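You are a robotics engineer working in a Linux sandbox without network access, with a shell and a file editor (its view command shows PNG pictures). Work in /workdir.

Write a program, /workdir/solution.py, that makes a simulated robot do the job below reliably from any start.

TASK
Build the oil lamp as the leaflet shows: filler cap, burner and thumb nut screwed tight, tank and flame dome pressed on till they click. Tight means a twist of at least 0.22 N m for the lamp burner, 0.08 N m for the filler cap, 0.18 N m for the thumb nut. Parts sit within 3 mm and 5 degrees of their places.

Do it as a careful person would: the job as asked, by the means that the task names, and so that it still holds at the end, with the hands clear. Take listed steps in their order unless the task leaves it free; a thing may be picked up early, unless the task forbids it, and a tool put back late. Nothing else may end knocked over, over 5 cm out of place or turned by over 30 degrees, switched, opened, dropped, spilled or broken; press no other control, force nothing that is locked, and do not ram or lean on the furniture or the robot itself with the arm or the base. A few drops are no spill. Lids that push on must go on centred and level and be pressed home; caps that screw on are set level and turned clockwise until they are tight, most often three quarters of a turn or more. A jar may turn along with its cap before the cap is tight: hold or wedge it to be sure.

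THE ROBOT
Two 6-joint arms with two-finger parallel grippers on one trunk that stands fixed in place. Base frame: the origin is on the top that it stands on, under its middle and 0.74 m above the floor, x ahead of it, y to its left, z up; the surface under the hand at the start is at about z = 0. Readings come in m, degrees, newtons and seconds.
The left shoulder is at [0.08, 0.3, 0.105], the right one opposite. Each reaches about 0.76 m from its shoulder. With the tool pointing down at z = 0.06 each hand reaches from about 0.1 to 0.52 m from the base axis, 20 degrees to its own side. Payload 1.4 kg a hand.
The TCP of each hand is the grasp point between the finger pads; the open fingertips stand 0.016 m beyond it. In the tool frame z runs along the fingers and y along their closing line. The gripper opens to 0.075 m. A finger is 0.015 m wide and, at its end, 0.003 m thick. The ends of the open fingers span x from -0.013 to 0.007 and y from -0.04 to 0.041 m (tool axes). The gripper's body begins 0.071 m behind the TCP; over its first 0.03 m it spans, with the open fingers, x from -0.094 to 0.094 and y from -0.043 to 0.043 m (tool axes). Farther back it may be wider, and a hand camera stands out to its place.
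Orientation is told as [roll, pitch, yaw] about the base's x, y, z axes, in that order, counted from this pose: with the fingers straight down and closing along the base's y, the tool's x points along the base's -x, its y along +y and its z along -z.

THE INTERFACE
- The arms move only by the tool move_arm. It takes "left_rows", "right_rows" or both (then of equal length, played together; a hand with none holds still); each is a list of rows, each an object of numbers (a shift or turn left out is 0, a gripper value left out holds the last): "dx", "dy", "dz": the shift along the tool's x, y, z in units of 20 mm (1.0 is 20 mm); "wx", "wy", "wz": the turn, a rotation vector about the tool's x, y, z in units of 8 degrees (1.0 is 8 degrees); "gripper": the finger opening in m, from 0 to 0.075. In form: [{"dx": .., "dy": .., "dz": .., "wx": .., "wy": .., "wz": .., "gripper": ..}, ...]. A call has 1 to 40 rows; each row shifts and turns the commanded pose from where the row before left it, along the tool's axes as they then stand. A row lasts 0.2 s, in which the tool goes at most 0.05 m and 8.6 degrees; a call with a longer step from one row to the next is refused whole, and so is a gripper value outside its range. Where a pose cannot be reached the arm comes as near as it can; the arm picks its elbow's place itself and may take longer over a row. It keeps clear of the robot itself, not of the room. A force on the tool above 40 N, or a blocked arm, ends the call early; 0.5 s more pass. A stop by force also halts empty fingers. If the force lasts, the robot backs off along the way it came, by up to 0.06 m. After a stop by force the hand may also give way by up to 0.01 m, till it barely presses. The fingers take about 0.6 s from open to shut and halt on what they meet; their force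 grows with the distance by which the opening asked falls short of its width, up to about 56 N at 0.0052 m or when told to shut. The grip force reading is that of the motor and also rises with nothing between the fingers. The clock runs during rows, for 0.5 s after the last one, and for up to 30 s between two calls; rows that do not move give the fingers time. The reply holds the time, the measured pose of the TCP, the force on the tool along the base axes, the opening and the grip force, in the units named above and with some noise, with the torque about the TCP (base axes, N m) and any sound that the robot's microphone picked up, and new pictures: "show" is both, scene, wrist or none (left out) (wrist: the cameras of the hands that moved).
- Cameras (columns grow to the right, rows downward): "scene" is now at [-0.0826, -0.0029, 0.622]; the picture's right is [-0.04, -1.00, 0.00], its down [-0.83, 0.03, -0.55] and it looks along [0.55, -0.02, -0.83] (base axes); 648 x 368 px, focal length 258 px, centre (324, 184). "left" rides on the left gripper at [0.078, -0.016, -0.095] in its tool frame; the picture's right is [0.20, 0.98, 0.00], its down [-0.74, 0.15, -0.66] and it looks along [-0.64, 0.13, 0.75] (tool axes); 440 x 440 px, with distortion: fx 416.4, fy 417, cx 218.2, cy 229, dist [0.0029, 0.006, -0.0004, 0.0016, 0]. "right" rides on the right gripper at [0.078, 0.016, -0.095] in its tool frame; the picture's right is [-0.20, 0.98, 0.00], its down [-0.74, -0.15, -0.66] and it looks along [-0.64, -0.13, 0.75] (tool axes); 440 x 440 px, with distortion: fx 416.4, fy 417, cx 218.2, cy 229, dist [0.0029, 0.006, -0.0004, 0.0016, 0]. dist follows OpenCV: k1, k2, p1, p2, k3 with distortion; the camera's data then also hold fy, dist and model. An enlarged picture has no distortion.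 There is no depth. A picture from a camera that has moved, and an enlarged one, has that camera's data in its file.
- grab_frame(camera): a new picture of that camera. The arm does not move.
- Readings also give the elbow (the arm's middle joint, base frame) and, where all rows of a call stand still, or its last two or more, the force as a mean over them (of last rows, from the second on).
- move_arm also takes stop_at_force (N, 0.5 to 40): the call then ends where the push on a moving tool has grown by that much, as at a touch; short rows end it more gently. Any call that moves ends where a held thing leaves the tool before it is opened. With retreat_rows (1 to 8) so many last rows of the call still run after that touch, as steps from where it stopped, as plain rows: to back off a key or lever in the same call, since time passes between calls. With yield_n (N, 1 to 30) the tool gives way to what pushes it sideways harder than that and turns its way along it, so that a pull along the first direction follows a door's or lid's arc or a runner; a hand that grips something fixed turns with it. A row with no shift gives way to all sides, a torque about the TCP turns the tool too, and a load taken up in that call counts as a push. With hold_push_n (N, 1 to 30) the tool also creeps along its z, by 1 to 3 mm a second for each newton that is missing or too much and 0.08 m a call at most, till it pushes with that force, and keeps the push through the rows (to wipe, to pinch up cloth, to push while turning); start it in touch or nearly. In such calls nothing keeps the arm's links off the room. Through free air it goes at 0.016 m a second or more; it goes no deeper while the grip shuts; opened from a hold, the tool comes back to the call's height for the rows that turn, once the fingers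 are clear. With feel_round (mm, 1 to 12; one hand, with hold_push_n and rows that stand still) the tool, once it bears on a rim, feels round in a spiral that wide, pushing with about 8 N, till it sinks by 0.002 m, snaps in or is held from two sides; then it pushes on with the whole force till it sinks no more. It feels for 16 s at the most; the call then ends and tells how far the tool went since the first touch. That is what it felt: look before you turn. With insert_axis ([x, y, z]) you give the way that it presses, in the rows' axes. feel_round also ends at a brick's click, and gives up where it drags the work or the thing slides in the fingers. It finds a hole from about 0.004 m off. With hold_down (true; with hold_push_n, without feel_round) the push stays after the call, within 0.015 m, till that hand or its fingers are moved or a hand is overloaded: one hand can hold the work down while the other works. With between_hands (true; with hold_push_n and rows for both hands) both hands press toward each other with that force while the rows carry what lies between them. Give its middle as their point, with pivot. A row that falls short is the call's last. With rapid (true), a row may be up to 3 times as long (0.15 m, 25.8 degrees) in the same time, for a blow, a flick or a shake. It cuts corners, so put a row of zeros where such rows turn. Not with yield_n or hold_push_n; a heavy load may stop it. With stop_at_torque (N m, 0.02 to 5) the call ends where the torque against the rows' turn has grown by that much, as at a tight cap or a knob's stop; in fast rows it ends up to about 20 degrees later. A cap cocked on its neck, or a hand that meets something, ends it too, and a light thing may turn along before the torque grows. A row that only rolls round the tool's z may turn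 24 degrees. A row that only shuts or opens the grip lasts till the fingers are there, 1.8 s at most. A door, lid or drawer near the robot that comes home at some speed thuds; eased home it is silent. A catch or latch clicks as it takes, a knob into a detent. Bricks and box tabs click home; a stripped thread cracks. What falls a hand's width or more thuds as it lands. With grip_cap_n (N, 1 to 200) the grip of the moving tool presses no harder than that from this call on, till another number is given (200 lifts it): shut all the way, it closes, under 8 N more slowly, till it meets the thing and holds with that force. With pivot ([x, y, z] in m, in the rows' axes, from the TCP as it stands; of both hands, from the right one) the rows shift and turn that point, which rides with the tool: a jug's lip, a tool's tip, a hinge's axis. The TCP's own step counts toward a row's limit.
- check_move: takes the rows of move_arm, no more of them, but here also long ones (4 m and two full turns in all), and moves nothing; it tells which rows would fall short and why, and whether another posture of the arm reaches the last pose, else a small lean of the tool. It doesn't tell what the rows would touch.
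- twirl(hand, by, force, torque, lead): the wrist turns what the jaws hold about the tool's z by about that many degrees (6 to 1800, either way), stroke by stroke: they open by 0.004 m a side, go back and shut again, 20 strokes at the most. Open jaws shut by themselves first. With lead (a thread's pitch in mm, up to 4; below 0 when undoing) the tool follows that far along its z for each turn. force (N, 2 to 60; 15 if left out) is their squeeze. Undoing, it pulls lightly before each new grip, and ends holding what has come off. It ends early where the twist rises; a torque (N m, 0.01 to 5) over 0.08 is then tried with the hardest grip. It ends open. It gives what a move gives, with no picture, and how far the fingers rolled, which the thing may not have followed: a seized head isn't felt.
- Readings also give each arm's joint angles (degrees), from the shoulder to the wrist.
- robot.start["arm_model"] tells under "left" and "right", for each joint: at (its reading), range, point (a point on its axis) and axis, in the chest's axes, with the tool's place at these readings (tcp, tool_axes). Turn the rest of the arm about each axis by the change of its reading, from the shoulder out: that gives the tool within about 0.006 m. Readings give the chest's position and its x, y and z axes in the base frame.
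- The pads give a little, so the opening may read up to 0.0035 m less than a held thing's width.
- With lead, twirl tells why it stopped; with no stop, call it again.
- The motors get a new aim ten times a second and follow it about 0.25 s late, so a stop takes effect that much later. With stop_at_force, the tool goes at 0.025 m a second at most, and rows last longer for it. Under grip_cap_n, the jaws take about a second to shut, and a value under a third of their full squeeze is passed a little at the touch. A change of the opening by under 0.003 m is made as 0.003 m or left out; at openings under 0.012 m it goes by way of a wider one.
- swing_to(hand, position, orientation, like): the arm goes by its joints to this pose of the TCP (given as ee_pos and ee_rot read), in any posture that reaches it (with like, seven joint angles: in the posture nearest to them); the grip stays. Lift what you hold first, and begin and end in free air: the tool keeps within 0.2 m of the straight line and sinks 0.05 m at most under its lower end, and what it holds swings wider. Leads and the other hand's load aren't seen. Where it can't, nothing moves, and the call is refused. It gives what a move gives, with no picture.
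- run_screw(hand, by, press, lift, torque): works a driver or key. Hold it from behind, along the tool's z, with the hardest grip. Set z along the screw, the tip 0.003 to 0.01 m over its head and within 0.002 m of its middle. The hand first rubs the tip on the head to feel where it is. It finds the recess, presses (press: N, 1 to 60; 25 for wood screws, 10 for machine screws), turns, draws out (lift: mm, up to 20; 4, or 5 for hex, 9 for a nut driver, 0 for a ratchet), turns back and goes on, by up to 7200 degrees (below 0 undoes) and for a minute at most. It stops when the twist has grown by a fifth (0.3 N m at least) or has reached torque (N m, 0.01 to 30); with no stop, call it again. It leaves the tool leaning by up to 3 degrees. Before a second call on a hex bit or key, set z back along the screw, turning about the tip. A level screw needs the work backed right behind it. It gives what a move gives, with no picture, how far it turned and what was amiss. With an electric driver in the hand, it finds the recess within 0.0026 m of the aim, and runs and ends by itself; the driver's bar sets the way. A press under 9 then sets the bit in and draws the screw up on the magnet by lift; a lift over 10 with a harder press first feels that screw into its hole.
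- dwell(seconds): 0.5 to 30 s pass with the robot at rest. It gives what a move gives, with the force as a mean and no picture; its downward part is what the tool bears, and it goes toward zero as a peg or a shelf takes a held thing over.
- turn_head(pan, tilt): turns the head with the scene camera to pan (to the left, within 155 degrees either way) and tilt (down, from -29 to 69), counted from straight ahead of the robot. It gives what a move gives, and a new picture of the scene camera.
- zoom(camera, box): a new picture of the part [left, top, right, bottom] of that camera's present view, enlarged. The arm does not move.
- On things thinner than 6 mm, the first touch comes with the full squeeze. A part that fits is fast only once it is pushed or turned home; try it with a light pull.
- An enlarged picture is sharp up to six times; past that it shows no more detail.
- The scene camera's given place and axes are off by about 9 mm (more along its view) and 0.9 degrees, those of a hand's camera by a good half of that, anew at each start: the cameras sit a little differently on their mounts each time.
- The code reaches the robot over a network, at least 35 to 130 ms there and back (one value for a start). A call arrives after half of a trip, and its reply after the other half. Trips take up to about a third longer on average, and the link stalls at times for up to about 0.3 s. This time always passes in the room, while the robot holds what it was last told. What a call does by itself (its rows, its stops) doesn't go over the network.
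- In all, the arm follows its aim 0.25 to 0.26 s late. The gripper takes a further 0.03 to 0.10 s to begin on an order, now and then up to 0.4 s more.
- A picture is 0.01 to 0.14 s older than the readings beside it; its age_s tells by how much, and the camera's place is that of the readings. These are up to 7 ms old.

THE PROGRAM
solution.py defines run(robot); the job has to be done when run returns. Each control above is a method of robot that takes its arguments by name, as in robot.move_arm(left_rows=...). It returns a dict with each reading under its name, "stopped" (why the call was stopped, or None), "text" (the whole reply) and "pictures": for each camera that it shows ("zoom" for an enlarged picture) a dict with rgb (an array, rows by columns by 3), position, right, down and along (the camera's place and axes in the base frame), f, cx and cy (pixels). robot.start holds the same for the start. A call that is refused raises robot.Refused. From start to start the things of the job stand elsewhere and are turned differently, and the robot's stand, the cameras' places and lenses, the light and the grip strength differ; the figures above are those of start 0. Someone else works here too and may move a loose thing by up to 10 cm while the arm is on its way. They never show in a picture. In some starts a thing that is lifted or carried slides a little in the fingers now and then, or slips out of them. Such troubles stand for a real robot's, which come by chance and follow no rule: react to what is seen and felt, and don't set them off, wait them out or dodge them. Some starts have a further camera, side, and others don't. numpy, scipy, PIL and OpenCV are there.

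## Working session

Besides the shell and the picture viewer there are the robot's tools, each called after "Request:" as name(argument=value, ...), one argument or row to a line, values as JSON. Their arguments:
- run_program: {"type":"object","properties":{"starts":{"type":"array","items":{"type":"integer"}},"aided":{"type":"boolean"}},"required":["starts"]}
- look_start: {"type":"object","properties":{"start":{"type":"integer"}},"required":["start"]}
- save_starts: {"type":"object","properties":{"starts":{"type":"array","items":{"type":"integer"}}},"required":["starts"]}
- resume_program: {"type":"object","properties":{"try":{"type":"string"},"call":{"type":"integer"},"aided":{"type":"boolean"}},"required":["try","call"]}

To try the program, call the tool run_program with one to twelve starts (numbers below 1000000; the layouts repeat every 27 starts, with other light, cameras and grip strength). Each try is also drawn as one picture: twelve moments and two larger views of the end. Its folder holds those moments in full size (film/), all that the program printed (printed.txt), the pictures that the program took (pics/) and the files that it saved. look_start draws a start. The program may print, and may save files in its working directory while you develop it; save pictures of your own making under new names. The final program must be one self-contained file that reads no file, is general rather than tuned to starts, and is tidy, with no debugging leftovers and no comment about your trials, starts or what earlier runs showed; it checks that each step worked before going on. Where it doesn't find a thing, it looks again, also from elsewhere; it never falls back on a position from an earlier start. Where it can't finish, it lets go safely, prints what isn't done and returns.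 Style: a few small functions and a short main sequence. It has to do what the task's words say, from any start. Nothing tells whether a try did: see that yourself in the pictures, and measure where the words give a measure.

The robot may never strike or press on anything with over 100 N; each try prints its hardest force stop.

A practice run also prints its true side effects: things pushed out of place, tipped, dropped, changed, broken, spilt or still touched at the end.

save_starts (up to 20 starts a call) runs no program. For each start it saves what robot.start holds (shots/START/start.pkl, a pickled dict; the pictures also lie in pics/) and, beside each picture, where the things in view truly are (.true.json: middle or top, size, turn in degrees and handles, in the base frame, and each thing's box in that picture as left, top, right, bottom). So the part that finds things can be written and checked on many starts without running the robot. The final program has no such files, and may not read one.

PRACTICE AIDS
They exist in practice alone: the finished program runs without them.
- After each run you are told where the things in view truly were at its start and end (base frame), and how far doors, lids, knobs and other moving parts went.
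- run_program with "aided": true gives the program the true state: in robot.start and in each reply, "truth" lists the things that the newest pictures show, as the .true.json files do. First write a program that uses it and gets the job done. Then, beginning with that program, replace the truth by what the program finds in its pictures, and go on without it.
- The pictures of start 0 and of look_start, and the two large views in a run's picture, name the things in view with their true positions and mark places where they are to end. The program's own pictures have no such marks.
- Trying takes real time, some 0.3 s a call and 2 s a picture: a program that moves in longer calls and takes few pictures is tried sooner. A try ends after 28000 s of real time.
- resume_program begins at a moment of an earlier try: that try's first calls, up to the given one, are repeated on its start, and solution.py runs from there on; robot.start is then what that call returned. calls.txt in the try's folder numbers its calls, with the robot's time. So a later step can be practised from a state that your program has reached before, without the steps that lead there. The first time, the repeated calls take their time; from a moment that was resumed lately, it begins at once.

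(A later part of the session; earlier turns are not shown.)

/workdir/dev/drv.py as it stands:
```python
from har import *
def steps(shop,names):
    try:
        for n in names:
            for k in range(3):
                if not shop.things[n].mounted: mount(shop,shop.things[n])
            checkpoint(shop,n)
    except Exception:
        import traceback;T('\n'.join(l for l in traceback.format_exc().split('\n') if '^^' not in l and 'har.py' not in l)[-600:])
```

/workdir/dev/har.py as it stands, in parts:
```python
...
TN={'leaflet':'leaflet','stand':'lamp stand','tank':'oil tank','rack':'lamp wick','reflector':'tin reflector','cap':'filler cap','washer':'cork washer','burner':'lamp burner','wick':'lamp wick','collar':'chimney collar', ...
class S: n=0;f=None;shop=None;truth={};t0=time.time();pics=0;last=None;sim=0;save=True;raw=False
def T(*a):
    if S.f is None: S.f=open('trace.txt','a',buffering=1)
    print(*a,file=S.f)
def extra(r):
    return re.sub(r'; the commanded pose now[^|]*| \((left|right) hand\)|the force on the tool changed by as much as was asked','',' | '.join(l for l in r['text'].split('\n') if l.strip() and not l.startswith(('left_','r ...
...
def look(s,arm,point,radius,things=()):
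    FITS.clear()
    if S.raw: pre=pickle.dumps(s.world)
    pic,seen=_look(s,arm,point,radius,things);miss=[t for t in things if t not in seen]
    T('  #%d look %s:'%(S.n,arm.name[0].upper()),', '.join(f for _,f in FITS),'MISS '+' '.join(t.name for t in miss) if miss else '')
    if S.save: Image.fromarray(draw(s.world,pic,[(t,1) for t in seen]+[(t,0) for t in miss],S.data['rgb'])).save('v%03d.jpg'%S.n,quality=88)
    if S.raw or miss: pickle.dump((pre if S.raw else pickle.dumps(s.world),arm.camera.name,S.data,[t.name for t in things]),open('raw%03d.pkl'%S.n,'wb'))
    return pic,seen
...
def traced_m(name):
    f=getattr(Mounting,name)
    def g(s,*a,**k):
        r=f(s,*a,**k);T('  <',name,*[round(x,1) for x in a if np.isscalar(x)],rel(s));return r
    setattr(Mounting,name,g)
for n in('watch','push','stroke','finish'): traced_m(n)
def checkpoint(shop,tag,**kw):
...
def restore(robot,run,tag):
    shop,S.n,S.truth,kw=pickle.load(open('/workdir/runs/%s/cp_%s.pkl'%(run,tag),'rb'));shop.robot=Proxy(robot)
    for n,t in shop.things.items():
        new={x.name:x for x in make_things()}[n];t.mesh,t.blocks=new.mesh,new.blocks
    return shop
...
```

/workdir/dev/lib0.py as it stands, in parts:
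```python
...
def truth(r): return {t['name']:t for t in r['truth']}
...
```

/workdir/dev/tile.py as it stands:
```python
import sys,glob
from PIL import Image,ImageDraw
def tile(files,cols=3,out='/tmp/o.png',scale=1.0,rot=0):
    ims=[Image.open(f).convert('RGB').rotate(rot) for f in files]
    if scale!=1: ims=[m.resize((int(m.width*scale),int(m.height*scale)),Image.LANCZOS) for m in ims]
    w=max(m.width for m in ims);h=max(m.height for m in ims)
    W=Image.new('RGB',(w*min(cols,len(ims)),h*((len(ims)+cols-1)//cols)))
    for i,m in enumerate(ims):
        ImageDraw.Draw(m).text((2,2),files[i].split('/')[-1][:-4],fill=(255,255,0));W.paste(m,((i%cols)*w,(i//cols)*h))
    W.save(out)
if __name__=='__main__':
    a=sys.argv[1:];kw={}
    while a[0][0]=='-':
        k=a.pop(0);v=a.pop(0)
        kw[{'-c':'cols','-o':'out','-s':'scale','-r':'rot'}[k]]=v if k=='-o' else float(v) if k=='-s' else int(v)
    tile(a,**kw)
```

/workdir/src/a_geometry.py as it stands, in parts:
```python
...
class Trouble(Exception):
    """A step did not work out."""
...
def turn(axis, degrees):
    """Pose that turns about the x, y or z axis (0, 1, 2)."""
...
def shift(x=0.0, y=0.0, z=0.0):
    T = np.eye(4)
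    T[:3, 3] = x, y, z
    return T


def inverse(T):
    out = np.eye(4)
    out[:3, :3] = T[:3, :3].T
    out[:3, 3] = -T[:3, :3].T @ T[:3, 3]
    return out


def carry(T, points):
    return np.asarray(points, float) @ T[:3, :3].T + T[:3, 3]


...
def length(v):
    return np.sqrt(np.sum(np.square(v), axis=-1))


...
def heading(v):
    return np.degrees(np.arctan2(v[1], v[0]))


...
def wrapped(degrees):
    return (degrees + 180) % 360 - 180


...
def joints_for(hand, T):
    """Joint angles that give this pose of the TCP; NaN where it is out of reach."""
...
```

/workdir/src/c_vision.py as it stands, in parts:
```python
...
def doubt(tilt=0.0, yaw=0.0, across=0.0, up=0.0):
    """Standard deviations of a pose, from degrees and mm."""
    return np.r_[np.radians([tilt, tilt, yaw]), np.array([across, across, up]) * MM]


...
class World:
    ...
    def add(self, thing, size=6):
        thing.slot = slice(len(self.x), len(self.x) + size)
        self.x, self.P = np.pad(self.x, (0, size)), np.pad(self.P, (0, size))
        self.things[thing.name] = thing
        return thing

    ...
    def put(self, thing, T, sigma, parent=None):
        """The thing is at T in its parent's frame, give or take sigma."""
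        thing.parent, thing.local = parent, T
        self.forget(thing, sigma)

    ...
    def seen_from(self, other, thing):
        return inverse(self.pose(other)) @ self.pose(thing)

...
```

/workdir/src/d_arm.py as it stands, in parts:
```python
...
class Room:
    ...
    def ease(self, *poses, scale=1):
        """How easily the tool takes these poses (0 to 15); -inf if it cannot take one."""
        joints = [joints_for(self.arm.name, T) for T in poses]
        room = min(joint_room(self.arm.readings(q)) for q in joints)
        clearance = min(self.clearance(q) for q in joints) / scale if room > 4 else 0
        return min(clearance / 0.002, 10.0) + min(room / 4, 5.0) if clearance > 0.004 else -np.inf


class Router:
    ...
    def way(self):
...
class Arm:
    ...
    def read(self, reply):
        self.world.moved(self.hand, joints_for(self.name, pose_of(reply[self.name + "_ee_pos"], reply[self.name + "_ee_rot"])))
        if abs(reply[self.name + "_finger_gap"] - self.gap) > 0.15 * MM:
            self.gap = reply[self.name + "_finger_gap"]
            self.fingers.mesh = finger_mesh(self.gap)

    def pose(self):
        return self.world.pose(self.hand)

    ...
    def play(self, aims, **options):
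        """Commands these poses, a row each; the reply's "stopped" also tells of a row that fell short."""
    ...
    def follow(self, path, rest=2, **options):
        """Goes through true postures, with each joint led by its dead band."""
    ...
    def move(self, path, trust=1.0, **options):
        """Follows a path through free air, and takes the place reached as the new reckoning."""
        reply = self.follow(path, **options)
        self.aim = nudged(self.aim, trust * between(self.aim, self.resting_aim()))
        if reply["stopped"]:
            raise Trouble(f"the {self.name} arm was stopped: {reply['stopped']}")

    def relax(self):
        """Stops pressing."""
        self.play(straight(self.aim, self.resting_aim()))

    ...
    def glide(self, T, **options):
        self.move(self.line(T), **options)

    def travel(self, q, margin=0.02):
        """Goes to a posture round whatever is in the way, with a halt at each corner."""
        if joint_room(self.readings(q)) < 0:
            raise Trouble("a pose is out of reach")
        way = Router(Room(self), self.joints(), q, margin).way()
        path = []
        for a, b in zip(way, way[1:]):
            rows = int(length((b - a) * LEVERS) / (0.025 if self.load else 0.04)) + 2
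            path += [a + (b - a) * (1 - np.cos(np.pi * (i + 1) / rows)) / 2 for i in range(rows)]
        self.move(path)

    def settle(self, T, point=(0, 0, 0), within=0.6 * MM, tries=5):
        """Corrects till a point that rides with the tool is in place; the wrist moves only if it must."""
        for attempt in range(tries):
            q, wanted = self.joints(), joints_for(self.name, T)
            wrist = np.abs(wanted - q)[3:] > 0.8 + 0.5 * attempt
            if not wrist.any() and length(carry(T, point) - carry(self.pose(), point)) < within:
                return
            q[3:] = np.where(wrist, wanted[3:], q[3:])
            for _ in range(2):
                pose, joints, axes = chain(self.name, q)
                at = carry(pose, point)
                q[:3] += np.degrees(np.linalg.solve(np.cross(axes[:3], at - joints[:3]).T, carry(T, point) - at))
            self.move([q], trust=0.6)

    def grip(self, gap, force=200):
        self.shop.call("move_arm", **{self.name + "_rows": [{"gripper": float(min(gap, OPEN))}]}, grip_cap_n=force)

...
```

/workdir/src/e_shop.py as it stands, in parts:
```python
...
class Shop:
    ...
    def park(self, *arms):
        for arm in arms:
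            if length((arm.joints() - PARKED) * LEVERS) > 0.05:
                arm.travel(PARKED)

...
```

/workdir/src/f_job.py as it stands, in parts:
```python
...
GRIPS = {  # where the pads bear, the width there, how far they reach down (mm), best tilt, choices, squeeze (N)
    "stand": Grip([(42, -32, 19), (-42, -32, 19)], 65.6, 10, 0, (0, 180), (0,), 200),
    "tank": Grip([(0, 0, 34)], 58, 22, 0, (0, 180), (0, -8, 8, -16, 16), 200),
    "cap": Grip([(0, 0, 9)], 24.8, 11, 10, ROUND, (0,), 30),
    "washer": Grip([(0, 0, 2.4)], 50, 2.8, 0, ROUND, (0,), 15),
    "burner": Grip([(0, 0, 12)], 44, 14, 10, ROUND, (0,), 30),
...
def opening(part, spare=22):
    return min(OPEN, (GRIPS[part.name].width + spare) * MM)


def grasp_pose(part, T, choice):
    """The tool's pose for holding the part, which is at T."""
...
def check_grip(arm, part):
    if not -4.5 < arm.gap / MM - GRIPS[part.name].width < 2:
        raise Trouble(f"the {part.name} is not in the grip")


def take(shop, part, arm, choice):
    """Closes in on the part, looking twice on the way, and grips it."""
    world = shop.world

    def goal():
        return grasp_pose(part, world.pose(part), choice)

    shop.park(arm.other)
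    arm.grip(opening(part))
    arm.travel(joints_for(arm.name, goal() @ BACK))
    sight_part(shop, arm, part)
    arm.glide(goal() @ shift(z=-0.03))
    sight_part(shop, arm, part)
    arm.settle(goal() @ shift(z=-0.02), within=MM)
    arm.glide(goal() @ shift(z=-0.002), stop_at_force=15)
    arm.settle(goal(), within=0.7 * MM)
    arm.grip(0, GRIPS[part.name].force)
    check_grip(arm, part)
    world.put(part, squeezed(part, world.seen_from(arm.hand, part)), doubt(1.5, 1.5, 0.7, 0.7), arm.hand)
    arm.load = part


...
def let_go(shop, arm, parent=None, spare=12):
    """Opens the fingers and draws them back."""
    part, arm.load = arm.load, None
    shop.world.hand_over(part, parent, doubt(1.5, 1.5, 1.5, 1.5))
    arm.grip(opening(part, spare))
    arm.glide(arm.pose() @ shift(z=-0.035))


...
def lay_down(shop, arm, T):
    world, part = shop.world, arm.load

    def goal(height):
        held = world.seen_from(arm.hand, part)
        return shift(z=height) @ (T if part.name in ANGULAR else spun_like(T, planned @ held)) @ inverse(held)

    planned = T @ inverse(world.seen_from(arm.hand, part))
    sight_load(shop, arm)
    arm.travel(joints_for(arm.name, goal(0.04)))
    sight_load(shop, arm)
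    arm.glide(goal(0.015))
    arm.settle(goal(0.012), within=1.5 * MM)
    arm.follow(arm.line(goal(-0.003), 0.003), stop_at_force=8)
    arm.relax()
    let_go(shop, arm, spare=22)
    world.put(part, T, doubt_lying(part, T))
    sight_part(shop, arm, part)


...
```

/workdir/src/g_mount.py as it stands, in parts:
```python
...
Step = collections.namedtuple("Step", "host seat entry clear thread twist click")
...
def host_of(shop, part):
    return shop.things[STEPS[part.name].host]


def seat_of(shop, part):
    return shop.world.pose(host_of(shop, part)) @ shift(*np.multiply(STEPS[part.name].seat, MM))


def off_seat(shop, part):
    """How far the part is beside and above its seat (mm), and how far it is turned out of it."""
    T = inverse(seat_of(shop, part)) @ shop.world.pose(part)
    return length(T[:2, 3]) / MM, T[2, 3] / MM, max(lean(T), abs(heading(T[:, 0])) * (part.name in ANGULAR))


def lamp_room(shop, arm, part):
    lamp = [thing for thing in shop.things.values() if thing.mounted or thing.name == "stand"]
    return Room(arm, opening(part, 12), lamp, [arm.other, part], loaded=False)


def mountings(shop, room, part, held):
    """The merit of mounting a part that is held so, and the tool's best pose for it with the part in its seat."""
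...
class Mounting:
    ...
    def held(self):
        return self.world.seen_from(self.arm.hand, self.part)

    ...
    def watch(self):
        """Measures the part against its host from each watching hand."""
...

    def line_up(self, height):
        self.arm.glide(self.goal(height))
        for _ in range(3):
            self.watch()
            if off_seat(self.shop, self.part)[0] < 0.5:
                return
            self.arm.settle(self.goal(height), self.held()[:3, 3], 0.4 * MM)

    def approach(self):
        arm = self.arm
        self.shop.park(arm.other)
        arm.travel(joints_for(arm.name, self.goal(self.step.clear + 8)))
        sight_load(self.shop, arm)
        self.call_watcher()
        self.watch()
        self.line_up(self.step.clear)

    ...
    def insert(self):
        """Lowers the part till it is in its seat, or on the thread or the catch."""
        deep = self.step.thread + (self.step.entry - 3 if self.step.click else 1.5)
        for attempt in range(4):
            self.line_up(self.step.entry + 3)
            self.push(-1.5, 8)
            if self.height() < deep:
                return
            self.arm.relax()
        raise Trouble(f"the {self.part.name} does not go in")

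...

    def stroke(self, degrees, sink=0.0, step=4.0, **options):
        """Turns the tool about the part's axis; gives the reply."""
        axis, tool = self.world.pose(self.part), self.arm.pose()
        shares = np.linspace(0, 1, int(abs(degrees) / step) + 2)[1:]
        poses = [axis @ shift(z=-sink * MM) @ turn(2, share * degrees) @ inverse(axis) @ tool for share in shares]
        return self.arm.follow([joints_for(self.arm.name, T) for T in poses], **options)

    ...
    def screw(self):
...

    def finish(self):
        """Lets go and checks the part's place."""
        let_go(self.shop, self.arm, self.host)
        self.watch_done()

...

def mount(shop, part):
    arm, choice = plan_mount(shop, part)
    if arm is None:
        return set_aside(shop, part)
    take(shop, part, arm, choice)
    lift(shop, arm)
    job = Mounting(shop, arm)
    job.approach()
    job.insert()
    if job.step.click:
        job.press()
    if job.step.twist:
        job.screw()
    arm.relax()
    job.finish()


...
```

```bash
cd /workdir; python3 - <<'EOF'
p='src/d_arm.py';s=open(p).read()
s=s.replace('''        self.move(path)

    def settle(self, T, point=(0, 0, 0), within=0.6 * MM, tries=5):
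        """Corrects till a point that rides with the tool is in place; the wrist moves only if it must."""''','''        if len(path) > 14:
            self.move(path[:-6])
        self.move(path[-6 * (len(path) > 14):])

    def settle(self, T, within, point=(0, 0, 0), upward=1.0, tries=5):
        """Corrects till a point that rides with the tool is in place; the wrist moves only if it must."""''')
s=s.replace('''length(carry(T, point) - carry(self.pose(), point)) < within''','''length((carry(T, point) - carry(self.pose(), point)) * (1, 1, upward)) < within''')
open(p,'w').write(s)

p='src/f_job.py';s=open(p).read()
s=s.replace("within=MM)","1.5 * MM)").replace("within=0.7 * MM","0.8 * MM").replace("within=1.5 * MM","2 * MM")
open(p,'w').write(s)

p='src/g_mount.py';s=open(p).read()
a=s.index('Step = ');b=s.index('SPINS')
s=s[:a]+'''Step = collections.namedtuple("Step", "host seat clear entry catch play twist")
STEPS = {  # the seat on the host; heights over it where the part is clear, enters and is caught; side play (mm); N m
    "tank": Step("stand", (0, -32, 10), 30, 14, 9, 1.0, 0),
    "cap": Step("tank", (46, 0, 50), 25, 10, 6.5, 0.8, 0.08),
    "washer": Step("tank", (-16, 0, 50), 30, 16, 1.5, 1.0, 0),
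    "burner": Step("tank", (-16, 0, 53.5), 28, 12.5, 8, 0.8, 0.22),
    "wick": Step("burner", (0, 0, -51.5), 108, 96, 3, 1.0, 0),
    "collar": Step("burner", (0, 0, 18), 46, 6, 2, 0.45, 0),
    "dome": Step("burner", (0, 0, 24), 40, 10, 7, 0.6, 0),
    "reflector": Step("stand", (-16, 61, 151), 72, 60, 2.5, 0.6, 0),
    "nut": Step("stand", (-16, 61, 199), 26, 12, 9, 0.6, 0.18),
    "chimney": Step("collar", (0, 0, 4), 52, 16, 3, 1.0, 0),
}
CLICKING = ("tank", "dome")
'''+s[b:]
a=s.index('    def line_up');b=s.index('    def approach')
s=s[:a]+'''    def line_up(self, height, play):
        self.arm.glide(self.goal(height))
        for _ in range(3):
            self.watch()
            if off_seat(self.shop, self.part)[0] < play:
                return
            self.arm.settle(self.goal(height), 0.8 * play * MM, self.held()[:3, 3], upward=0.3)

'''+s[b:]
s=s.replace("self.line_up(self.step.clear)","self.line_up(self.step.clear, 1.5)")
s=s.replace('''        deep = self.step.thread + (self.step.entry - 3 if self.step.click else 1.5)
''','').replace("self.line_up(self.step.entry + 3)","self.line_up(self.step.entry + 3, self.step.play)").replace("< deep:","< self.step.catch:")
a=s.index('    def stroke');b=s.index('    def finish')
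s=s[:a]+s[b:]
s=s.replace('''def mount(shop, part):''','''class Screwing:
    """Turns a part down its thread, stroke by stroke, about the axis of its seat."""

    def __init__(self, shop, arm):
        self.shop, self.world, self.arm, self.part = shop, shop.world, arm, arm.load
        self.grasp, self.level = shop.world.seen_from(self.part, arm.hand), off_seat(shop, self.part)[1]
        shop.park(arm.other)
        arm.load = None
        self.reckon()
        self.room = lamp_room(shop, arm, self.part)

    def reckon(self):
        seat = np.add(STEPS[self.part.name].seat, self.level * UP) * MM
        self.world.put(self.part, shift(*seat), doubt(1.5, 0, 0.4, 1.5), host_of(self.shop, self.part))

    def tool(self, spin, sunk=0.0):
        return seat_of(self.shop, self.part) @ shift(z=(self.level - sunk) * MM) @ turn(2, spin) @ self.grasp

    def spin(self):
        return heading((inverse(seat_of(self.shop, self.part)) @ self.arm.pose() @ inverse(self.grasp))[:, 0])

    def free(self, way):
        """How far the tool can turn on that way."""
        spin = self.spin()
        return max(itertools.takewhile(lambda a: self.room.ease(self.tool(spin + way * a)) > 2, range(5, 121, 5)), default=0)

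    def stroke(self, degrees, step, torque):
        """Turns clockwise till the twist rises; gives whether it did, and how far the tool got."""
        spin = self.spin()
        path = [self.tool(spin - a, 0.5 + a * PITCH / 360) for a in np.arange(step, degrees + 0.1, step)]
        reply = self.arm.follow([joints_for(self.arm.name, T) for T in path], stop_at_torque=torque)
        turned = wrapped(spin - self.spin())
        self.level -= turned * PITCH / 360
        self.arm.relax()
        return bool(reply["stopped"]), turned

    def regrip(self):
        """Opens, turns back, measures the part's height and grips it again."""
        arm, part = self.arm, self.part
        arm.grip(opening(part, 12))
        spin, back = self.spin(), self.free(1)
        arm.move([joints_for(arm.name, self.tool(spin + a)) for a in np.linspace(0, back, back // 7 + 2)])
        self.reckon()
        if part not in self.shop.look(arm, self.world.pose(part)[:3, 3], 0.05, [host_of(self.shop, part), part])[1]:
            raise Trouble(f"the {part.name} is off its thread")
        self.level = off_seat(self.shop, part)[1]
        arm.settle(self.tool(spin + back), 0.8 * MM)
        arm.grip(0, GRIPS[part.name].force)
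        check_grip(arm, part)

    def tighten(self):
        twist, stops = STEPS[self.part.name].twist, 0
        for _ in range(20):
            if self.free(-1) < 30:
                self.regrip()
            stopped, turned = self.stroke(self.free(-1), 2.0 if stops else 4.0, twist + 0.05)
            stops = (stops + 1 if turned < 15 else 1) if stopped else 0
            if stops == 2:
                self.arm.load = self.part
                return
        raise Trouble(f"the {self.part.name} does not get tight")


def mount(shop, part):''')
s=s.replace('''    if job.step.click:''','''    if part.name in CLICKING:''').replace("        job.screw()\n","        job.watchers = [arm]\n        Screwing(shop, arm).tighten()\n")
s=s.replace('SPINS = ','PITCH = 2.0\nSPINS = ')
open(p,'w').write(s)

p='dev/har.py';s=open(p).read()
s=s.replace("for n in('watch','push','stroke','finish'): traced_m(n)","""for n in('watch','push','finish'): traced_m(n)
def traced_s(name):
    f=getattr(Screwing,name)
    def g(s,*a,**k):
        r=f(s,*a,**k);tr=S.truth.get(TN[s.part.name]);T('  <',name,a,r and (r[0],round(r[1])),'level %.2f'%s.level,'off %.1f %.1f %.1f'%off_seat(s.shop,s.part),'true z %.1f yaw %.0f'%(tr['centre'][2]*1e3,tr['yaw']) if tr else '');return r
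    setattr(Screwing,name,g)
for n in('stroke','regrip'): traced_s(n)""")
open(p,'w').write(s)
EOF
cat > dev/tr.sh <<'EOF'
#!/bin/bash
# usage: tr.sh run fromPattern [maxlines] : the trace without plain moves and good looks
awk -v pat="$2" '$0~pat{p=1} p' /workdir/runs/$1/trace.txt | grep -v "^     dq" | awk '!/^#/ || /stop_at|stopped|heard|hold_push|reach/' | awk '!/ look /||/MISS/' | sed "s/{'grip_cap_n': /{c/; s/'stop_at_/'/; s/fingers [0-9.\/]*, //; s/  */ /g; s/ sd \[.*//; s/ p \[[^]]*\]//" | cut -c1-${4:-170} | head -${3:-80}
EOF
cat > solution.py <<'EOF'
import sys; sys.path.insert(0,'/workdir/dev')
from drv import *
def run(robot):
    shop=restore(robot,'017_start0','tank')
    steps(shop,list(STEPS)[1:])
EOF
```

```text
(no output)
```

Request:
resume_program(
  try="017_start0",
  call=139,
  aided=true,
)

```text
start 0: the program ran to its end; ended at 1120 s after 480 calls; force stops 0; side effects: none; picture: runs/018_start0/film.png
truly, at the start (base frame, m): lamp stand middle [0.389, -0.005, 0.106], turned -11.0 degrees; cork washer middle [0.405, 0.225, 0.02], turned -90.0 degrees; lamp wick middle [0.405, 0.295, 0.06], turned -90.0 degrees; chimney collar middle [0.193, 0.055, 0.01], turned -116.0 degrees; glass chimney middle [0.216, -0.06, 0.08], turned 164.0 degrees; tin reflector middle [0.374, 0.407, 0.023], turned 147.0 degrees; oil tank middle [0.27, 0.184, 0.033], turned 6.0 degrees; lamp burner middle [0.249, -0.242, 0.022], turned -96.0 degrees; flame dome middle [0.455, -0.312, 0.02], turned -34.0 degrees; filler cap middle [0.434, -0.158, 0.008], turned 110.0 degrees; thumb nut middle [0.094, -0.18, 0.007], turned -178.0 degrees; leaflet middle [0.609, -0.151, 0.133], turned -90.0 degrees
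truly, at the end (base frame, m): lamp stand middle [0.298, -0.041, 0.106], turned -113.0 degrees; glass chimney middle [0.371, -0.396, 0.08], turned 57.0 degrees; tin reflector middle [0.347, -0.044, 0.147], turned -113.0 degrees; lamp burner middle [0.276, -0.014, 0.086], turned -2.0 degrees; flame dome middle [0.276, -0.014, 0.108], turned 14.0 degrees; thumb nut middle [0.094, -0.18, 0.007], turned -178.0 degrees
```

```bash
cd /workdir; dev/tr.sh 018_start0 "mount cap" 200 | grep -v "< watch" | head -120
```

```text
> mount cap (real 73s)
> take cap right ((0, 0, 9), 60, 10, 0) (real 75s)
#149 t271 R n4 {'force': 15} F [ 0.1 -0.2 0.9] M [-0.05, -0.01, 0.02] g46.9/0 
#169 t303 R n6 {'force': 8} F [-0.8 0.6 -1.1] M [-0.18, 0.03, 0.02] g23.8/26 stopped in row 5: 
 < push -1.5 8 rel [0.3 0.1 4.2] lean 0.3 yaw 64.7
#172 t315 R n20 {'torque': 0.13} F [-0.1 0.9 -2.4] M [0.05, 0.06, 0.03] g23.8/27 
 < stroke (75, 4.0, 0.13) (False, 72) level 3.78 off 0.0 4.2 0.0 true z 71.0 yaw -15
 < regrip () None level 4.26 off 0.1 4.3 0.4 true z 71.0 yaw -15
#183 t341 R n32 {'torque': 0.13} F [ 1.2 -0.7 0.8] M [-0.1, 0.29, -0.03] g23.8/27 stopped in row 31: the torque grew by the amount asked; the commanded pose is now the me
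 < stroke (120, 4.0, 0.13) (True, 116) level 3.62 off 0.1 4.3 0.4 true z 71.0 yaw -130
 < regrip () None level 3.56 off 0.1 3.6 0.5 true z 71.0 yaw -130
#191 t363 R n40 {'torque': 0.13} F [1.6 0.8 0.4] M [0.06, 0.0, 0.02] g23.7/27 
#192 t368 R n22 {'torque': 0.13} F [-0.8 -1.3 -0.2] M [0.0, 0.07, 0.05] g23.7/27 
 < stroke (120, 2.0, 0.13) (False, 120) level 2.89 off 0.1 3.6 0.5 true z 70.0 yaw 109
 < regrip () None level 2.97 off 0.1 3.0 0.2 true z 70.0 yaw 110
#200 t390 R n32 {'torque': 0.13} F [0.4 0.2 0.4] M [-0.18, 0.25, 0.07] g23.8/28 
 < stroke (120, 4.0, 0.13) (False, 120) level 2.30 off 0.1 3.0 0.2 true z 69.0 yaw -9
 < regrip () None level 2.29 off 0.0 2.3 0.4 true z 69.0 yaw -9
#210 t413 R n32 {'torque': 0.13} F [ 0.5 1.2 -0.3] M [-0.07, 0.29, -0.01] g23.8/27 
 < stroke (120, 4.0, 0.13) (False, 120) level 1.63 off 0.0 2.3 0.4 true z 69.0 yaw -128
 < regrip () None level 1.53 off 0.0 1.5 0.5 true z 69.0 yaw -128
#218 t434 R n32 {'torque': 0.13} F [0.9 1.5 2.2] M [-0.05, -0.04, 0.05] g23.8/27 
 < stroke (120, 4.0, 0.13) (False, 120) level 0.87 off 0.0 1.5 0.5 true z 68.0 yaw 112
 < regrip () None level 0.91 off 0.1 0.9 0.3 true z 68.0 yaw 112
#225 t449 R n32 {'torque': 0.13} F [-1. 0.9 0.2] M [-0.13, -0.02, -0.01] g23.8/27 stopped in row 12: the torque grew by the amount asked; the commanded pose is now the me
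 < stroke (120, 4.0, 0.13) (True, 45) level 0.66 off 0.1 0.9 0.3 true z 68.0 yaw 67
#227 t451 R n40 {'torque': 0.13} F [0.2 1.3 1.9] M [-0.24, -0.04, -0.16] g23.8/26 stopped in row 4: the torque grew by the amount asked; the commanded pose is now the mea
 < stroke (85, 2.0, 0.13) (True, 2) level 0.65 off 0.1 0.9 0.3 true z 68.0 yaw 66
> let_go right tank (real 287s)
 < finish rel [ 0.3 -0.3 1.1] lean 0.3 yaw 0.1
== checkpoint cap call 232
> mount washer (real 290s)
> take washer left ((0, 0, 2.4), 300, 10, 0) (real 292s)
#241 t475 L n4 {'force': 15} F [-0.5 0.4 0.5] M [-0.02, 0.02, -0.04] g69.8/0 
#262 t508 L n7 {'force': 8} F [-0.3 -0.3 1. ] M [0.03, 0.0, 0.03] g49.0/14 
 < push -1.5 8 rel [-0.9 -0.9 -0.3] lean 0.3 yaw 85.4
> let_go left tank (real 347s)
 < finish rel [-1.5 -0.4 0.2] lean 0.6 yaw 85.6
== checkpoint washer call 267
> mount burner (real 351s)
> take burner right ((0, 0, 12), 330, 10, 0) (real 353s)
#278 t538 R n4 {'force': 15} F [-0.5 0.4 0.9] M [0.01, 0.02, -0.02] g65.8/0 
#305 t578 R n7 {'force': 8} F [-1.2 -2.3 -1.1] M [0.15, -0.02, 0.0] g42.1/27 stopped in row 6: 
 < push -1.5 8 rel [0.6 0.3 5.2] lean 0.4 yaw -135.2
#308 t588 R n18 {'torque': 0.27} F [ 0.4 -0.2 -0.2] M [0.33, -0.04, 0.08] g42.1/27 
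 < stroke (65, 4.0, 0.27) (False, 63) level 4.83 off 0.0 5.2 0.0 true z 90.0 yaw -56
 < regrip () None level 5.06 off 0.1 5.1 0.1 true z 90.0 yaw -56
#315 t607 R n32 {'torque': 0.27} F [ 0.7 -0.6 0.4] M [0.16, 0.14, 0.06] g42.1/28 
 < stroke (120, 4.0, 0.27) (False, 120) level 4.40 off 0.1 5.1 0.1 true z 90.0 yaw -175
 < regrip () None level 4.54 off 0.1 4.5 0.3 true z 90.0 yaw -175
#323 t625 R n32 {'torque': 0.27} F [ 1. -1.4 1.8] M [0.18, 0.21, 0.08] g42.1/27 
 < stroke (120, 4.0, 0.27) (False, 120) level 3.87 off 0.1 4.5 0.3 true z 89.0 yaw 65
 < regrip () None level 4.07 off 0.1 4.1 0.2 true z 89.0 yaw 65
#330 t643 R n32 {'torque': 0.27} F [ 1.4 -0.9 1.9] M [0.21, 0.14, 0.07] g42.1/27 
 < stroke (120, 4.0, 0.27) (False, 120) level 3.40 off 0.1 4.1 0.2 true z 89.0 yaw -54
 < regrip () None level 3.61 off 0.1 3.6 0.1 true z 89.0 yaw -55
#338 t662 R n32 {'torque': 0.27} F [ 0.1 -2.9 -0.3] M [0.4, 0.18, 0.06] g42.1/27 
 < stroke (120, 4.0, 0.27) (False, 119) level 2.95 off 0.1 3.6 0.1 true z 88.0 yaw -174
 < regrip () None level 3.09 off 0.1 3.1 0.2 true z 88.0 yaw -174
#345 t680 R n32 {'torque': 0.27} F [-0.7 -2.8 0.1] M [0.17, 0.1, 0.07] g42.1/28 
 < stroke (120, 4.0, 0.27) (False, 120) level 2.43 off 0.1 3.1 0.2 true z 88.0 yaw 66
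 < regrip () None level 2.54 off 0.1 2.5 0.2 true z 88.0 yaw 66
#354 t700 R n32 {'torque': 0.27} F [ 2.6 -0.3 2.3] M [0.3, 0.23, 0.05] g42.1/27 
 < stroke (120, 4.0, 0.27) (False, 119) level 1.88 off 0.1 2.5 0.2 true z 87.0 yaw -53
 < regrip () None level 2.04 off 0.0 2.0 0.1 true z 87.0 yaw -53
#364 t720 R n32 {'torque': 0.27} F [2.1 0.2 1.2] M [0.13, 0.19, 0.06] g42.1/28 
 < stroke (120, 4.0, 0.27) (False, 119) level 1.37 off 0.0 2.0 0.1 true z 87.0 yaw -172
 < regrip () None level 1.59 off 0.1 1.6 0.1 true z 87.0 yaw -172
#374 t742 R n32 {'torque': 0.27} F [2.3 0.2 2.8] M [0.26, 0.23, 0.08] g42.1/28 
 < stroke (120, 4.0, 0.27) (False, 119) level 0.92 off 0.1 1.6 0.1 true z 86.0 yaw 68
 < regrip () None level 1.12 off 0.1 1.1 0.2 true z 86.0 yaw 68
#382 t759 R n32 {'torque': 0.27} F [ 0.9 -0.6 -0.4] M [0.01, 0.17, -0.25] g42.1/28 stopped in row 19: the torque grew by the amount asked; the commanded pose is now the m
 < stroke (120, 4.0, 0.27) (True, 70) level 0.73 off 0.1 1.1 0.2 true z 86.0 yaw -1
#384 t761 R n29 {'torque': 0.27} F [0.4 0.2 0.9] M [0.08, 0.09, -0.01] g42.1/27 stopped in row 5: the torque grew by the amount asked; the commanded pose is now the measu
 < stroke (55, 2.0, 0.27) (True, 1) level 0.73 off 0.1 1.1 0.2 true z 86.0 yaw -2
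> let_go right tank (real 637s)
 < finish rel [0. 0.1 0.7] lean 0.4 yaw -0.0
== checkpoint burner call 389
> mount wick (real 640s)
> take wick left ((0, 0, 98), 0, 30, 0) (real 641s)
#398 t786 L n4 {'force': 15} F [0.1 0.5 0.6] M [0.01, 0.02, -0.03] g31.0/0 
 #411 look L: wick 0.89/0.1, stand 0.75/0.3, dome 0.84/0.4 MISS burner
 #414 look L: wick 0.88/0.2, stand 0.69/2.1, dome 0.74/0.6 MISS burner
 #417 look L: wick 0.87/0.1, stand 0.74/0.3, dome 0.73/0.4 MISS burner
 #420 look L: wick 0.89/0.1, stand 0.75/1.1, dome 0.79/0.4 MISS burner
#422 t825 L n28 {'force': 8} F [-1.5 1.1 10.3] M [0.01, -0.01, 0.0] g7.9/20 stopped in row 28: 
 < push -1.5 8 rel [0.7 0.5 1.9] lean 0.4 yaw 55.3
> let_go left burner (real 693s)
 < finish rel [1.3 0.8 2. ] lean 0.8 yaw 55.2
== checkpoint wick call 427
> mount collar (real 697s)
> take collar right ((0, 0, 12), 105, 15, 0) (real 700s)
#437 t852 R n4 {'force': 15} F [-0.1 -0.4 1.1] M [-0.07, -0.02, 0.0] g75.0/0 
#460 t884 R n5 {'force': 8} F [-1.8 -2.2 -0.6] M [0.04, -0.01, 0.0] g55.4/26 stopped in row 4: 
 < push -1.5 8 rel [ 0.6 -0.4 6.1] lean 0.1 yaw 59.5
#479 t904 R n5 {'force': 8} F [-1.1 -2. -2. ] M [0.03, 0.01, 0.02] g55.4/26 stopped in row 4: 
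 < push -1.5 8 rel [-0.4 -0.2 6. ] lean 0.6 yaw 59.3
#490 t915 R n5 {'force': 8} F [1.3 0.1 4.3] M [-0.06, 0.07, 0.01] g55.4/26 
 < push -1.5 8 rel [ 1.2 0. -0.5] lean 0.4 yaw 59.4
> let_go right burner (real 795s)
 < finish rel [ 0.9 -0.2 0.1] lean 0.3 yaw 59.4
== checkpoint collar call 495
> mount dome (real 799s)
> take dome right ((0, 0, 21.5), 345, 20, 0) (real 801s)
#506 t945 R n4 {'force': 15} F [-0.3 0.6 0.7] M [0.02, -0.01, 0.01] g58.3/0 
#523 t974 R n6 {'force': 8} F [-1.6 -2.2 -1.1] M [0.01, -0.01, 0.01] g34.2/56 stopped in row 4: 
 < push -1.5 8 rel [ 0.7 -0.1 9.2] lean 0.8 yaw 158.7
#535 t987 R n6 {'force': 8} F [-0.7 -1.6 -0.9] M [0.05, -0.06, -0.04] g34.2/56 stopped in row 4: 
 < push -1.5 8 rel [-0.7 0.7 9.6] lean 0.3 yaw 158.5
#545 t997 R n6 {'force': 8} F [-0. -0.2 5.1] M [-0.05, 0.07, -0.02] g34.2/56 
 < push -1.5 8 rel [-0.5 -0.1 0.9] lean 0.2 yaw 158.2
#546 t999 R n6 {'force': 30} F [-2.8 -3.1 21.5] M [-0.13, -0.03, -0.09] g34.0/56 heard: snap
 < push -12 30 rel [-0. 1.1 -2.2] lean 1.0 yaw 157.9
> let_go right burner (real 900s)
 #551 look R: dome 0.76/1.6, stand 0.72/0.6, tank 0.90/0.4, rack 0.88/0.3, cap 0.96/0.1, washer 0.72/0.1, collar 0.61/0.1 MISS burner
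 < finish rel [-0.2 0. -0.1] lean 0.4 yaw 158.0
== checkpoint dome call 552
> mount reflector (real 904s)
> set_aside reflector (real 905s)
> take reflector left ((0, 0, 39), -90, -20, 0) (real 906s)
```

View /workdir/runs/018_start0/film.png

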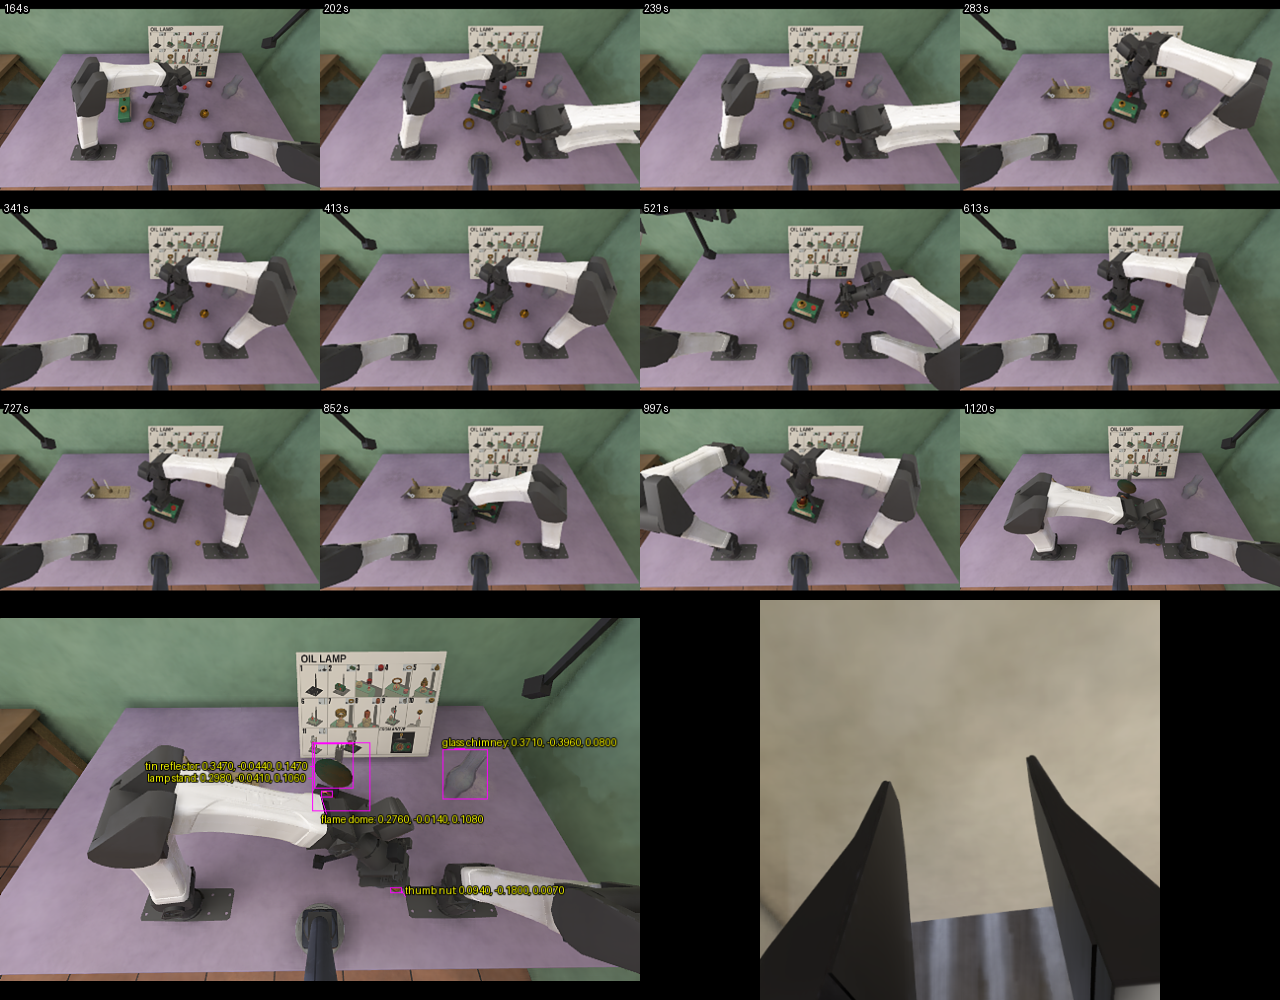

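```bash
cd /workdir; dev/tr.sh 018_start0 "mount reflector" 60 | grep -v "< watch" | head -40; tail -22 runs/018_start0/trace.txt | head -12 | cut -c1-200;  grep -h "torque grew" runs/018_start0/trace.txt | head -1 | cut -c100-500; cd runs/018_start0; python3 ../../dev/tile.py -c 4 -s 0.8 -o /tmp/o.png $(ls v*.jpg | awk -F'[v.]' '$2>=420' | sed -n '1,4p') $(ls v*.jpg | tail -7 | head -4)
```

```text
> mount reflector (real 904s)
> set_aside reflector (real 905s)
> take reflector left ((0, 0, 39), -90, -20, 0) (real 906s)
#561 t1026 L n4 {'force': 15} F [-0.2 -0.3 1. ] M [0.01, 0.04, 0.05] g37.9/0 
> lay_down left (real 923s)
#571 t1043 L n7 {'force': 8} F [ 1.1 -0.2 6. ] M [0.08, 0.03, 0.01] g15.1/56 stopped in row 7: 
> let_go left (real 941s)
> mount reflector (real 945s)
> take reflector left ((0, 0, 39), 90, 60, 0) (real 945s)
#583 t1062 L n4 {'force': 15} F [-0.4 -0.1 0.7] M [-0.04, 0.01, -0.01] g37.0/0 
 #592 look L: reflector 0.57/0.0 MISS stand
 #595 look L: reflector 0.60/0.3 MISS stand
 #598 look L: reflector 0.60/0.3 MISS stand
 #601 look L: reflector 0.56/0.2 MISS stand
 #606 look L: reflector 0.57/0.2 MISS stand
#608 t1101 L n19 {'force': 8} F [ 0.9 -1.6 0.5] M [0.04, 0.04, 0.03] g15.1/56 
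 < push -1.5 8 rel [ 0.8 -0.7 0.3] lean 0.6 yaw -0.3
> let_go left stand (real 1005s)
 #612 look L: reflector 0.55/0.7 MISS stand
 < finish rel [2. 0.8 1.1] lean 1.9 yaw 0.2
== checkpoint reflector call 613
> mount nut (real 1009s)
> take nut left ((0, 0, 9.5), 255, 40, 0) (real 1010s)
 #618 look L: fingers 0.66/0.2 MISS nut
 find nut True 0.5s
)],*[x for x in a if isinstance(x,tuple) and len(x)==4],'(real %.0fs)'%(time.time()-S.t0));return f(*a,**k)
 File "/workdir/src/g_mount.py", line 225, in mount
 take(shop, part, arm, choice)
 T('>',name,*[x.name for x in a if hasattr(x,'name')],*[x for x in a if isinstance(x,tuple) and len(x)==4],'(real %.0fs)'%(time.time()-S.t0));return f(*a,**k)
 File "/workdir/src/f_job.py", line 109, in take
 sight_part(shop, arm, part)
 File "/workdir/src/f_job.py", line 91, in sight_part
 raise Trouble(f"the {part.name} is not where it was")
a_geometry.Trouble: the nut is not where it was

  #612 look L: fingers 0.90/0.0, reflector 0.55/0.7 MISS stand
  #613 look R: fingers 0.84/0.0, stand 0.66/0.2, reflector 0.64/2.8, rack 0.51/0.4, dome 0.78/0.2 
  < finish rel [2.  0.8 1.1] lean 1.9 yaw 0.2 sd [0.56, 0.18, 0.24]
== checkpoint reflector call 613
> mount nut (real 1009s)
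> take nut left ((0, 0, 9.5), 255, 40, 0) (real 1010s)
#614 t1111  R n21  p [ 339.5 -297.2  518. ] F [ 0.   0.1 -1.1] M [-0.04, 0.05, 0.0] g48.1/0 
#615 t1112  L n1 {'grip_cap_n': 200} p [323.9 -39.1 219.2] F [ 0.8 -1.5  0.9] M [-0.01, 0.01, -0.02] g48.1/0 
#616 t1116  L n16  p [ 219.3 -149.2  345.5] F [0.1 0.1 0.6] M [0.0, 0.0, 0.04] g48.1/0 
#617 t1119  L n12  p [ 100.4 -141.8   70.9] F [0.3 0.9 0.2] M [-0.03, -0.02, 0.0] g48.1/0 
  #618 look L: fingers 0.66/0.2 MISS nut
  find nut True 0.5s
0.03] g23.8/27 stopped in row 31: the torque grew by the amount asked; the commanded pose is now the measured one
```

View /tmp/o.png

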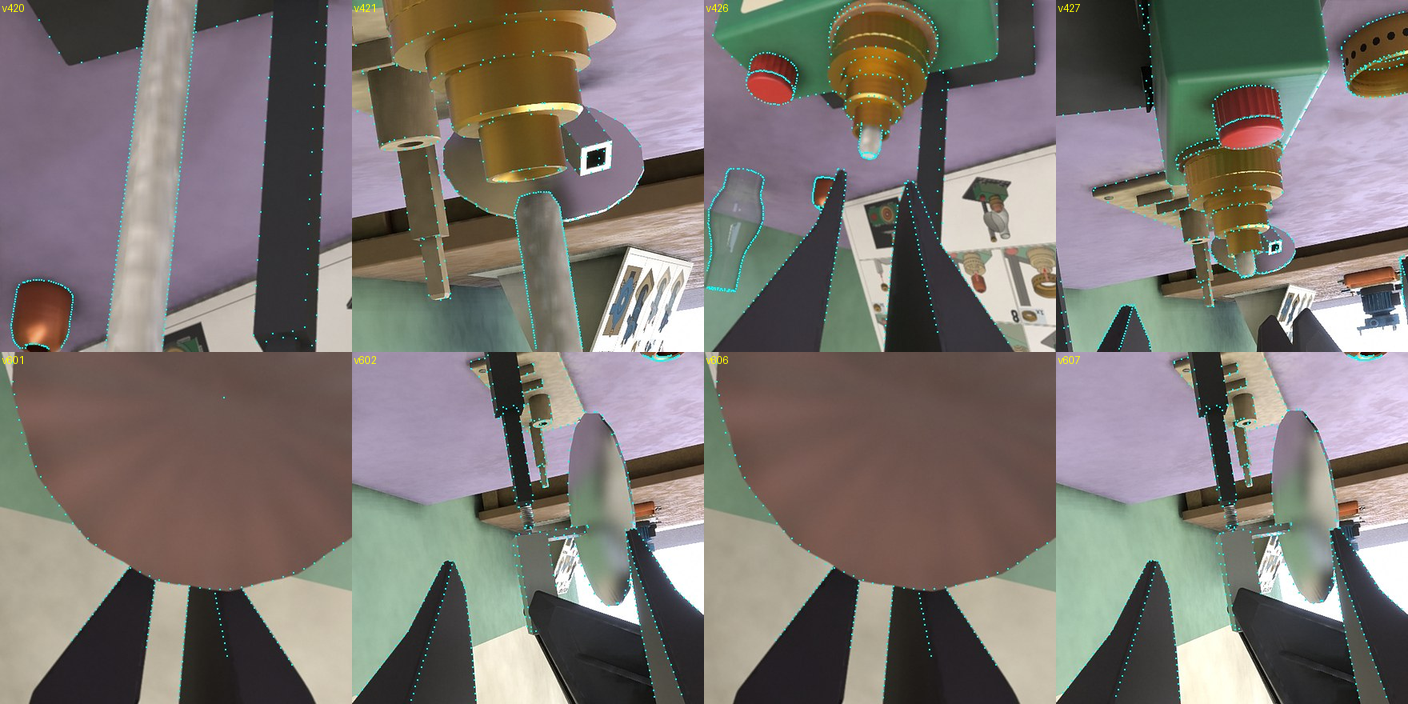

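```bash
cd /workdir; cat > solution.py <<'EOF'
import sys; sys.path.insert(0,'/workdir/dev')
from drv import *
def twist_test(shop,name,arm,choice,n):
    part=shop.things[name];part.mounted=False
    room=lamp_room(shop,arm,part);held=inverse(grasp_pose(part,np.eye(4),choice));tool=mountings(shop,room,part,held)[1]
    yaw=heading((inverse(shop.world.pose(part))@tool@held)[:,0])+choice[1]
    take(shop,part,arm,(choice[0],yaw,choice[2],0));arm.grip(0,200);sc=Screwing(shop,arm);s0=sc.spin();A=arm.aim;ax=shift(*(arm.aim@inverse(sc.grasp))[:3,3])
    for k in range(1,n):
        r=arm.play([ax@turn(2,-1.5*k)@inverse(ax)@A]*4)
        T('  TW cmd %.1f got %.2f Mz %.2f'%(1.5*k,wrapped(s0-sc.spin()),r[arm.name+'_torque'][2]),extra(r))
    arm.relax();arm.load=part;let_go(shop,arm,host_of(shop,part));part.mounted=True
    shop.look(arm,shop.world.pose(part)[:3,3],.05,[part]);T('  TW true',S.truth[TN[name]]['yaw'])
def run(robot):
    shop=restore(robot,'018_start0','burner');arm=shop.arms[1]
    try:
        twist_test(shop,'burner',arm,((0,0,12),0,10,0),16)
        twist_test(shop,'cap',arm,((0,0,9),0,10,0),16)
    except Exception:
        import traceback;T(traceback.format_exc()[-900:])
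EOF
```

```text
(no output)
```

Request:
resume_program(
  try="018_start0",
  call=389,
  aided=true,
)

```text
start 0: the program ran to its end; ended at 770 s after 2 calls; force stops 0; side effects: none; picture: runs/019_start0/film.png
truly, at the start (base frame, m): lamp stand middle [0.389, -0.005, 0.106], turned -11.0 degrees; cork washer middle [0.405, 0.225, 0.02], turned -90.0 degrees; lamp wick middle [0.405, 0.295, 0.06], turned -90.0 degrees; chimney collar middle [0.193, 0.055, 0.01], turned -116.0 degrees; glass chimney middle [0.216, -0.06, 0.08], turned 164.0 degrees; tin reflector middle [0.374, 0.407, 0.023], turned 147.0 degrees; oil tank middle [0.27, 0.184, 0.033], turned 6.0 degrees; lamp burner middle [0.249, -0.242, 0.022], turned -96.0 degrees; flame dome middle [0.455, -0.312, 0.02], turned -34.0 degrees; filler cap middle [0.434, -0.158, 0.008], turned 110.0 degrees; thumb nut middle [0.094, -0.18, 0.007], turned -178.0 degrees; leaflet middle [0.609, -0.151, 0.133], turned -90.0 degrees
truly, at the end (base frame, m): lamp stand middle [0.31, -0.038, 0.106], turned -106.0 degrees; cork washer middle [0.068, -0.052, 0.002], turned -90.0 degrees; lamp wick middle [0.405, 0.295, 0.06], turned -90.0 degrees; chimney collar middle [0.193, 0.055, 0.01], turned -116.0 degrees; glass chimney middle [0.371, -0.396, 0.08], turned 57.0 degrees; tin reflector middle [0.374, 0.407, 0.023], turned 147.0 degrees; oil tank middle [0.28, -0.03, 0.043], turned -106.0 degrees; lamp burner middle [0.4, -0.091, 0.017], turned 95.0 degrees; flame dome middle [0.455, -0.312, 0.02], turned -34.0 degrees; filler cap middle [0.268, -0.074, 0.068], turned 79.0 degrees; thumb nut middle [0.094, -0.18, 0.007], turned -178.0 degrees; leaflet middle [0.609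, -0.151, 0.133], turned -90.0 degrees
```

```bash
cd /workdir; cat runs/019_start0/trace.txt | cut -c1-200 | head -8; head -3 runs/018_start0/calls.txt; sed -n 138,142p runs/018_start0/calls.txt; sed -n 387,391p runs/018_start0/calls.txt; tail -4 runs/019_start0/calls.txt; grep -n "^#38[0-9]" runs/018_start0/trace.txt | tail -2 | cut -c1-100; head -3 runs/017_start0/trace.txt | cut -c1-150;  head -5 runs/018_start0/trace.txt | cut -c1-150
```

```text
> take burner right ((0, 0, 12), np.float64(-164.99684294100706), 10, 0) (real 453s)
#390 t767  R n1 {'grip_cap_n': 200} p [258.4  -9.  128.1] F [ 0.3 -0.2 -0.7] M [0.03, -0.02, 0.02] g66.3/0 
#391 t770  R n26  p [266.7   5.5 134.7] F [1.8 1.1 1. ] M [-0.03, -0.05, -0.01] g66.3/0 right hand out of reach, approached as far as the arm can: row 9 (row 9: joint 4 at its end (1 is at the shoulde
)
    ~~~~^^^^^^^^^^^^^^^^^^^^^^^^^^^^^^^^^^^^^^^^^^^
  File "/workdir/dev/har.py", line 87, in g
    T('>',name,*[x.name for x in a if hasattr(x,'name')],*[x for x in a if isinstance(x,tuple) and len(x)==4],'(real %.0fs)'%(time.time()-S.t0));return f(*a,**k)
                                                                                                                                                        ~^^^^^^^^
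1 1.2 s move_arm
2 1.3 s zoom
3 2.7 s move_arm
138 243.3 s zoom
139 243.9 s zoom
140 252.3 s move_arm
141 254.9 s move_arm
142 256.0 s move_arm
387 764.1 s move_arm
388 765.9 s move_arm
389 766.0 s zoom
390 773.1 s move_arm
391 775.8 s move_arm
388 765.8 s move_arm
389 765.9 s zoom
390 767.1 s move_arm
391 769.6 s move_arm
311:#387 t764  R n1 {'grip_cap_n': 200} p [271.8 -14.   86.8] F [-0.3 -0.2 -0.2] M [-0.01, 0.03, 0.0
312:#388 t766  R n6  p [270.6 -19.2 121.2] F [-0.2  0.3 -1. ] M [0.03, 0.0, 0.0] g56.3/0 
> mount tank (real 148s)
> take tank left ((0, 0, 34), 0, 5, 0) (real 149s)
#84 t165  L n1 {'grip_cap_n': 200} p [251.9 -57.   64.7] F [ 0.2 -0.2 -1.1] M [-0.03, -0.05, 0.0] g75.0/0 
> mount cap (real 73s)
> take cap right ((0, 0, 9), 60, 10, 0) (real 75s)
#140 t252  L n27  p [323.1 197.9 389.2] F [-0.2 -0.6 -0.5] M [0.0, 0.04, -0.02] g69.8/0 
#141 t255  L n10  p [336.7 299.2 521.5] F [-0.5  0.2 -0.9] M [-0.01, 0.08, -0.02] g69.8/0 
#142 t256  R n1 {'grip_cap_n': 200} p [ 126.6 -102.6   93. ] F [-0.1 -0.1  0.1] M [0.0, 0.03, -0.04] g46.9/0 
```

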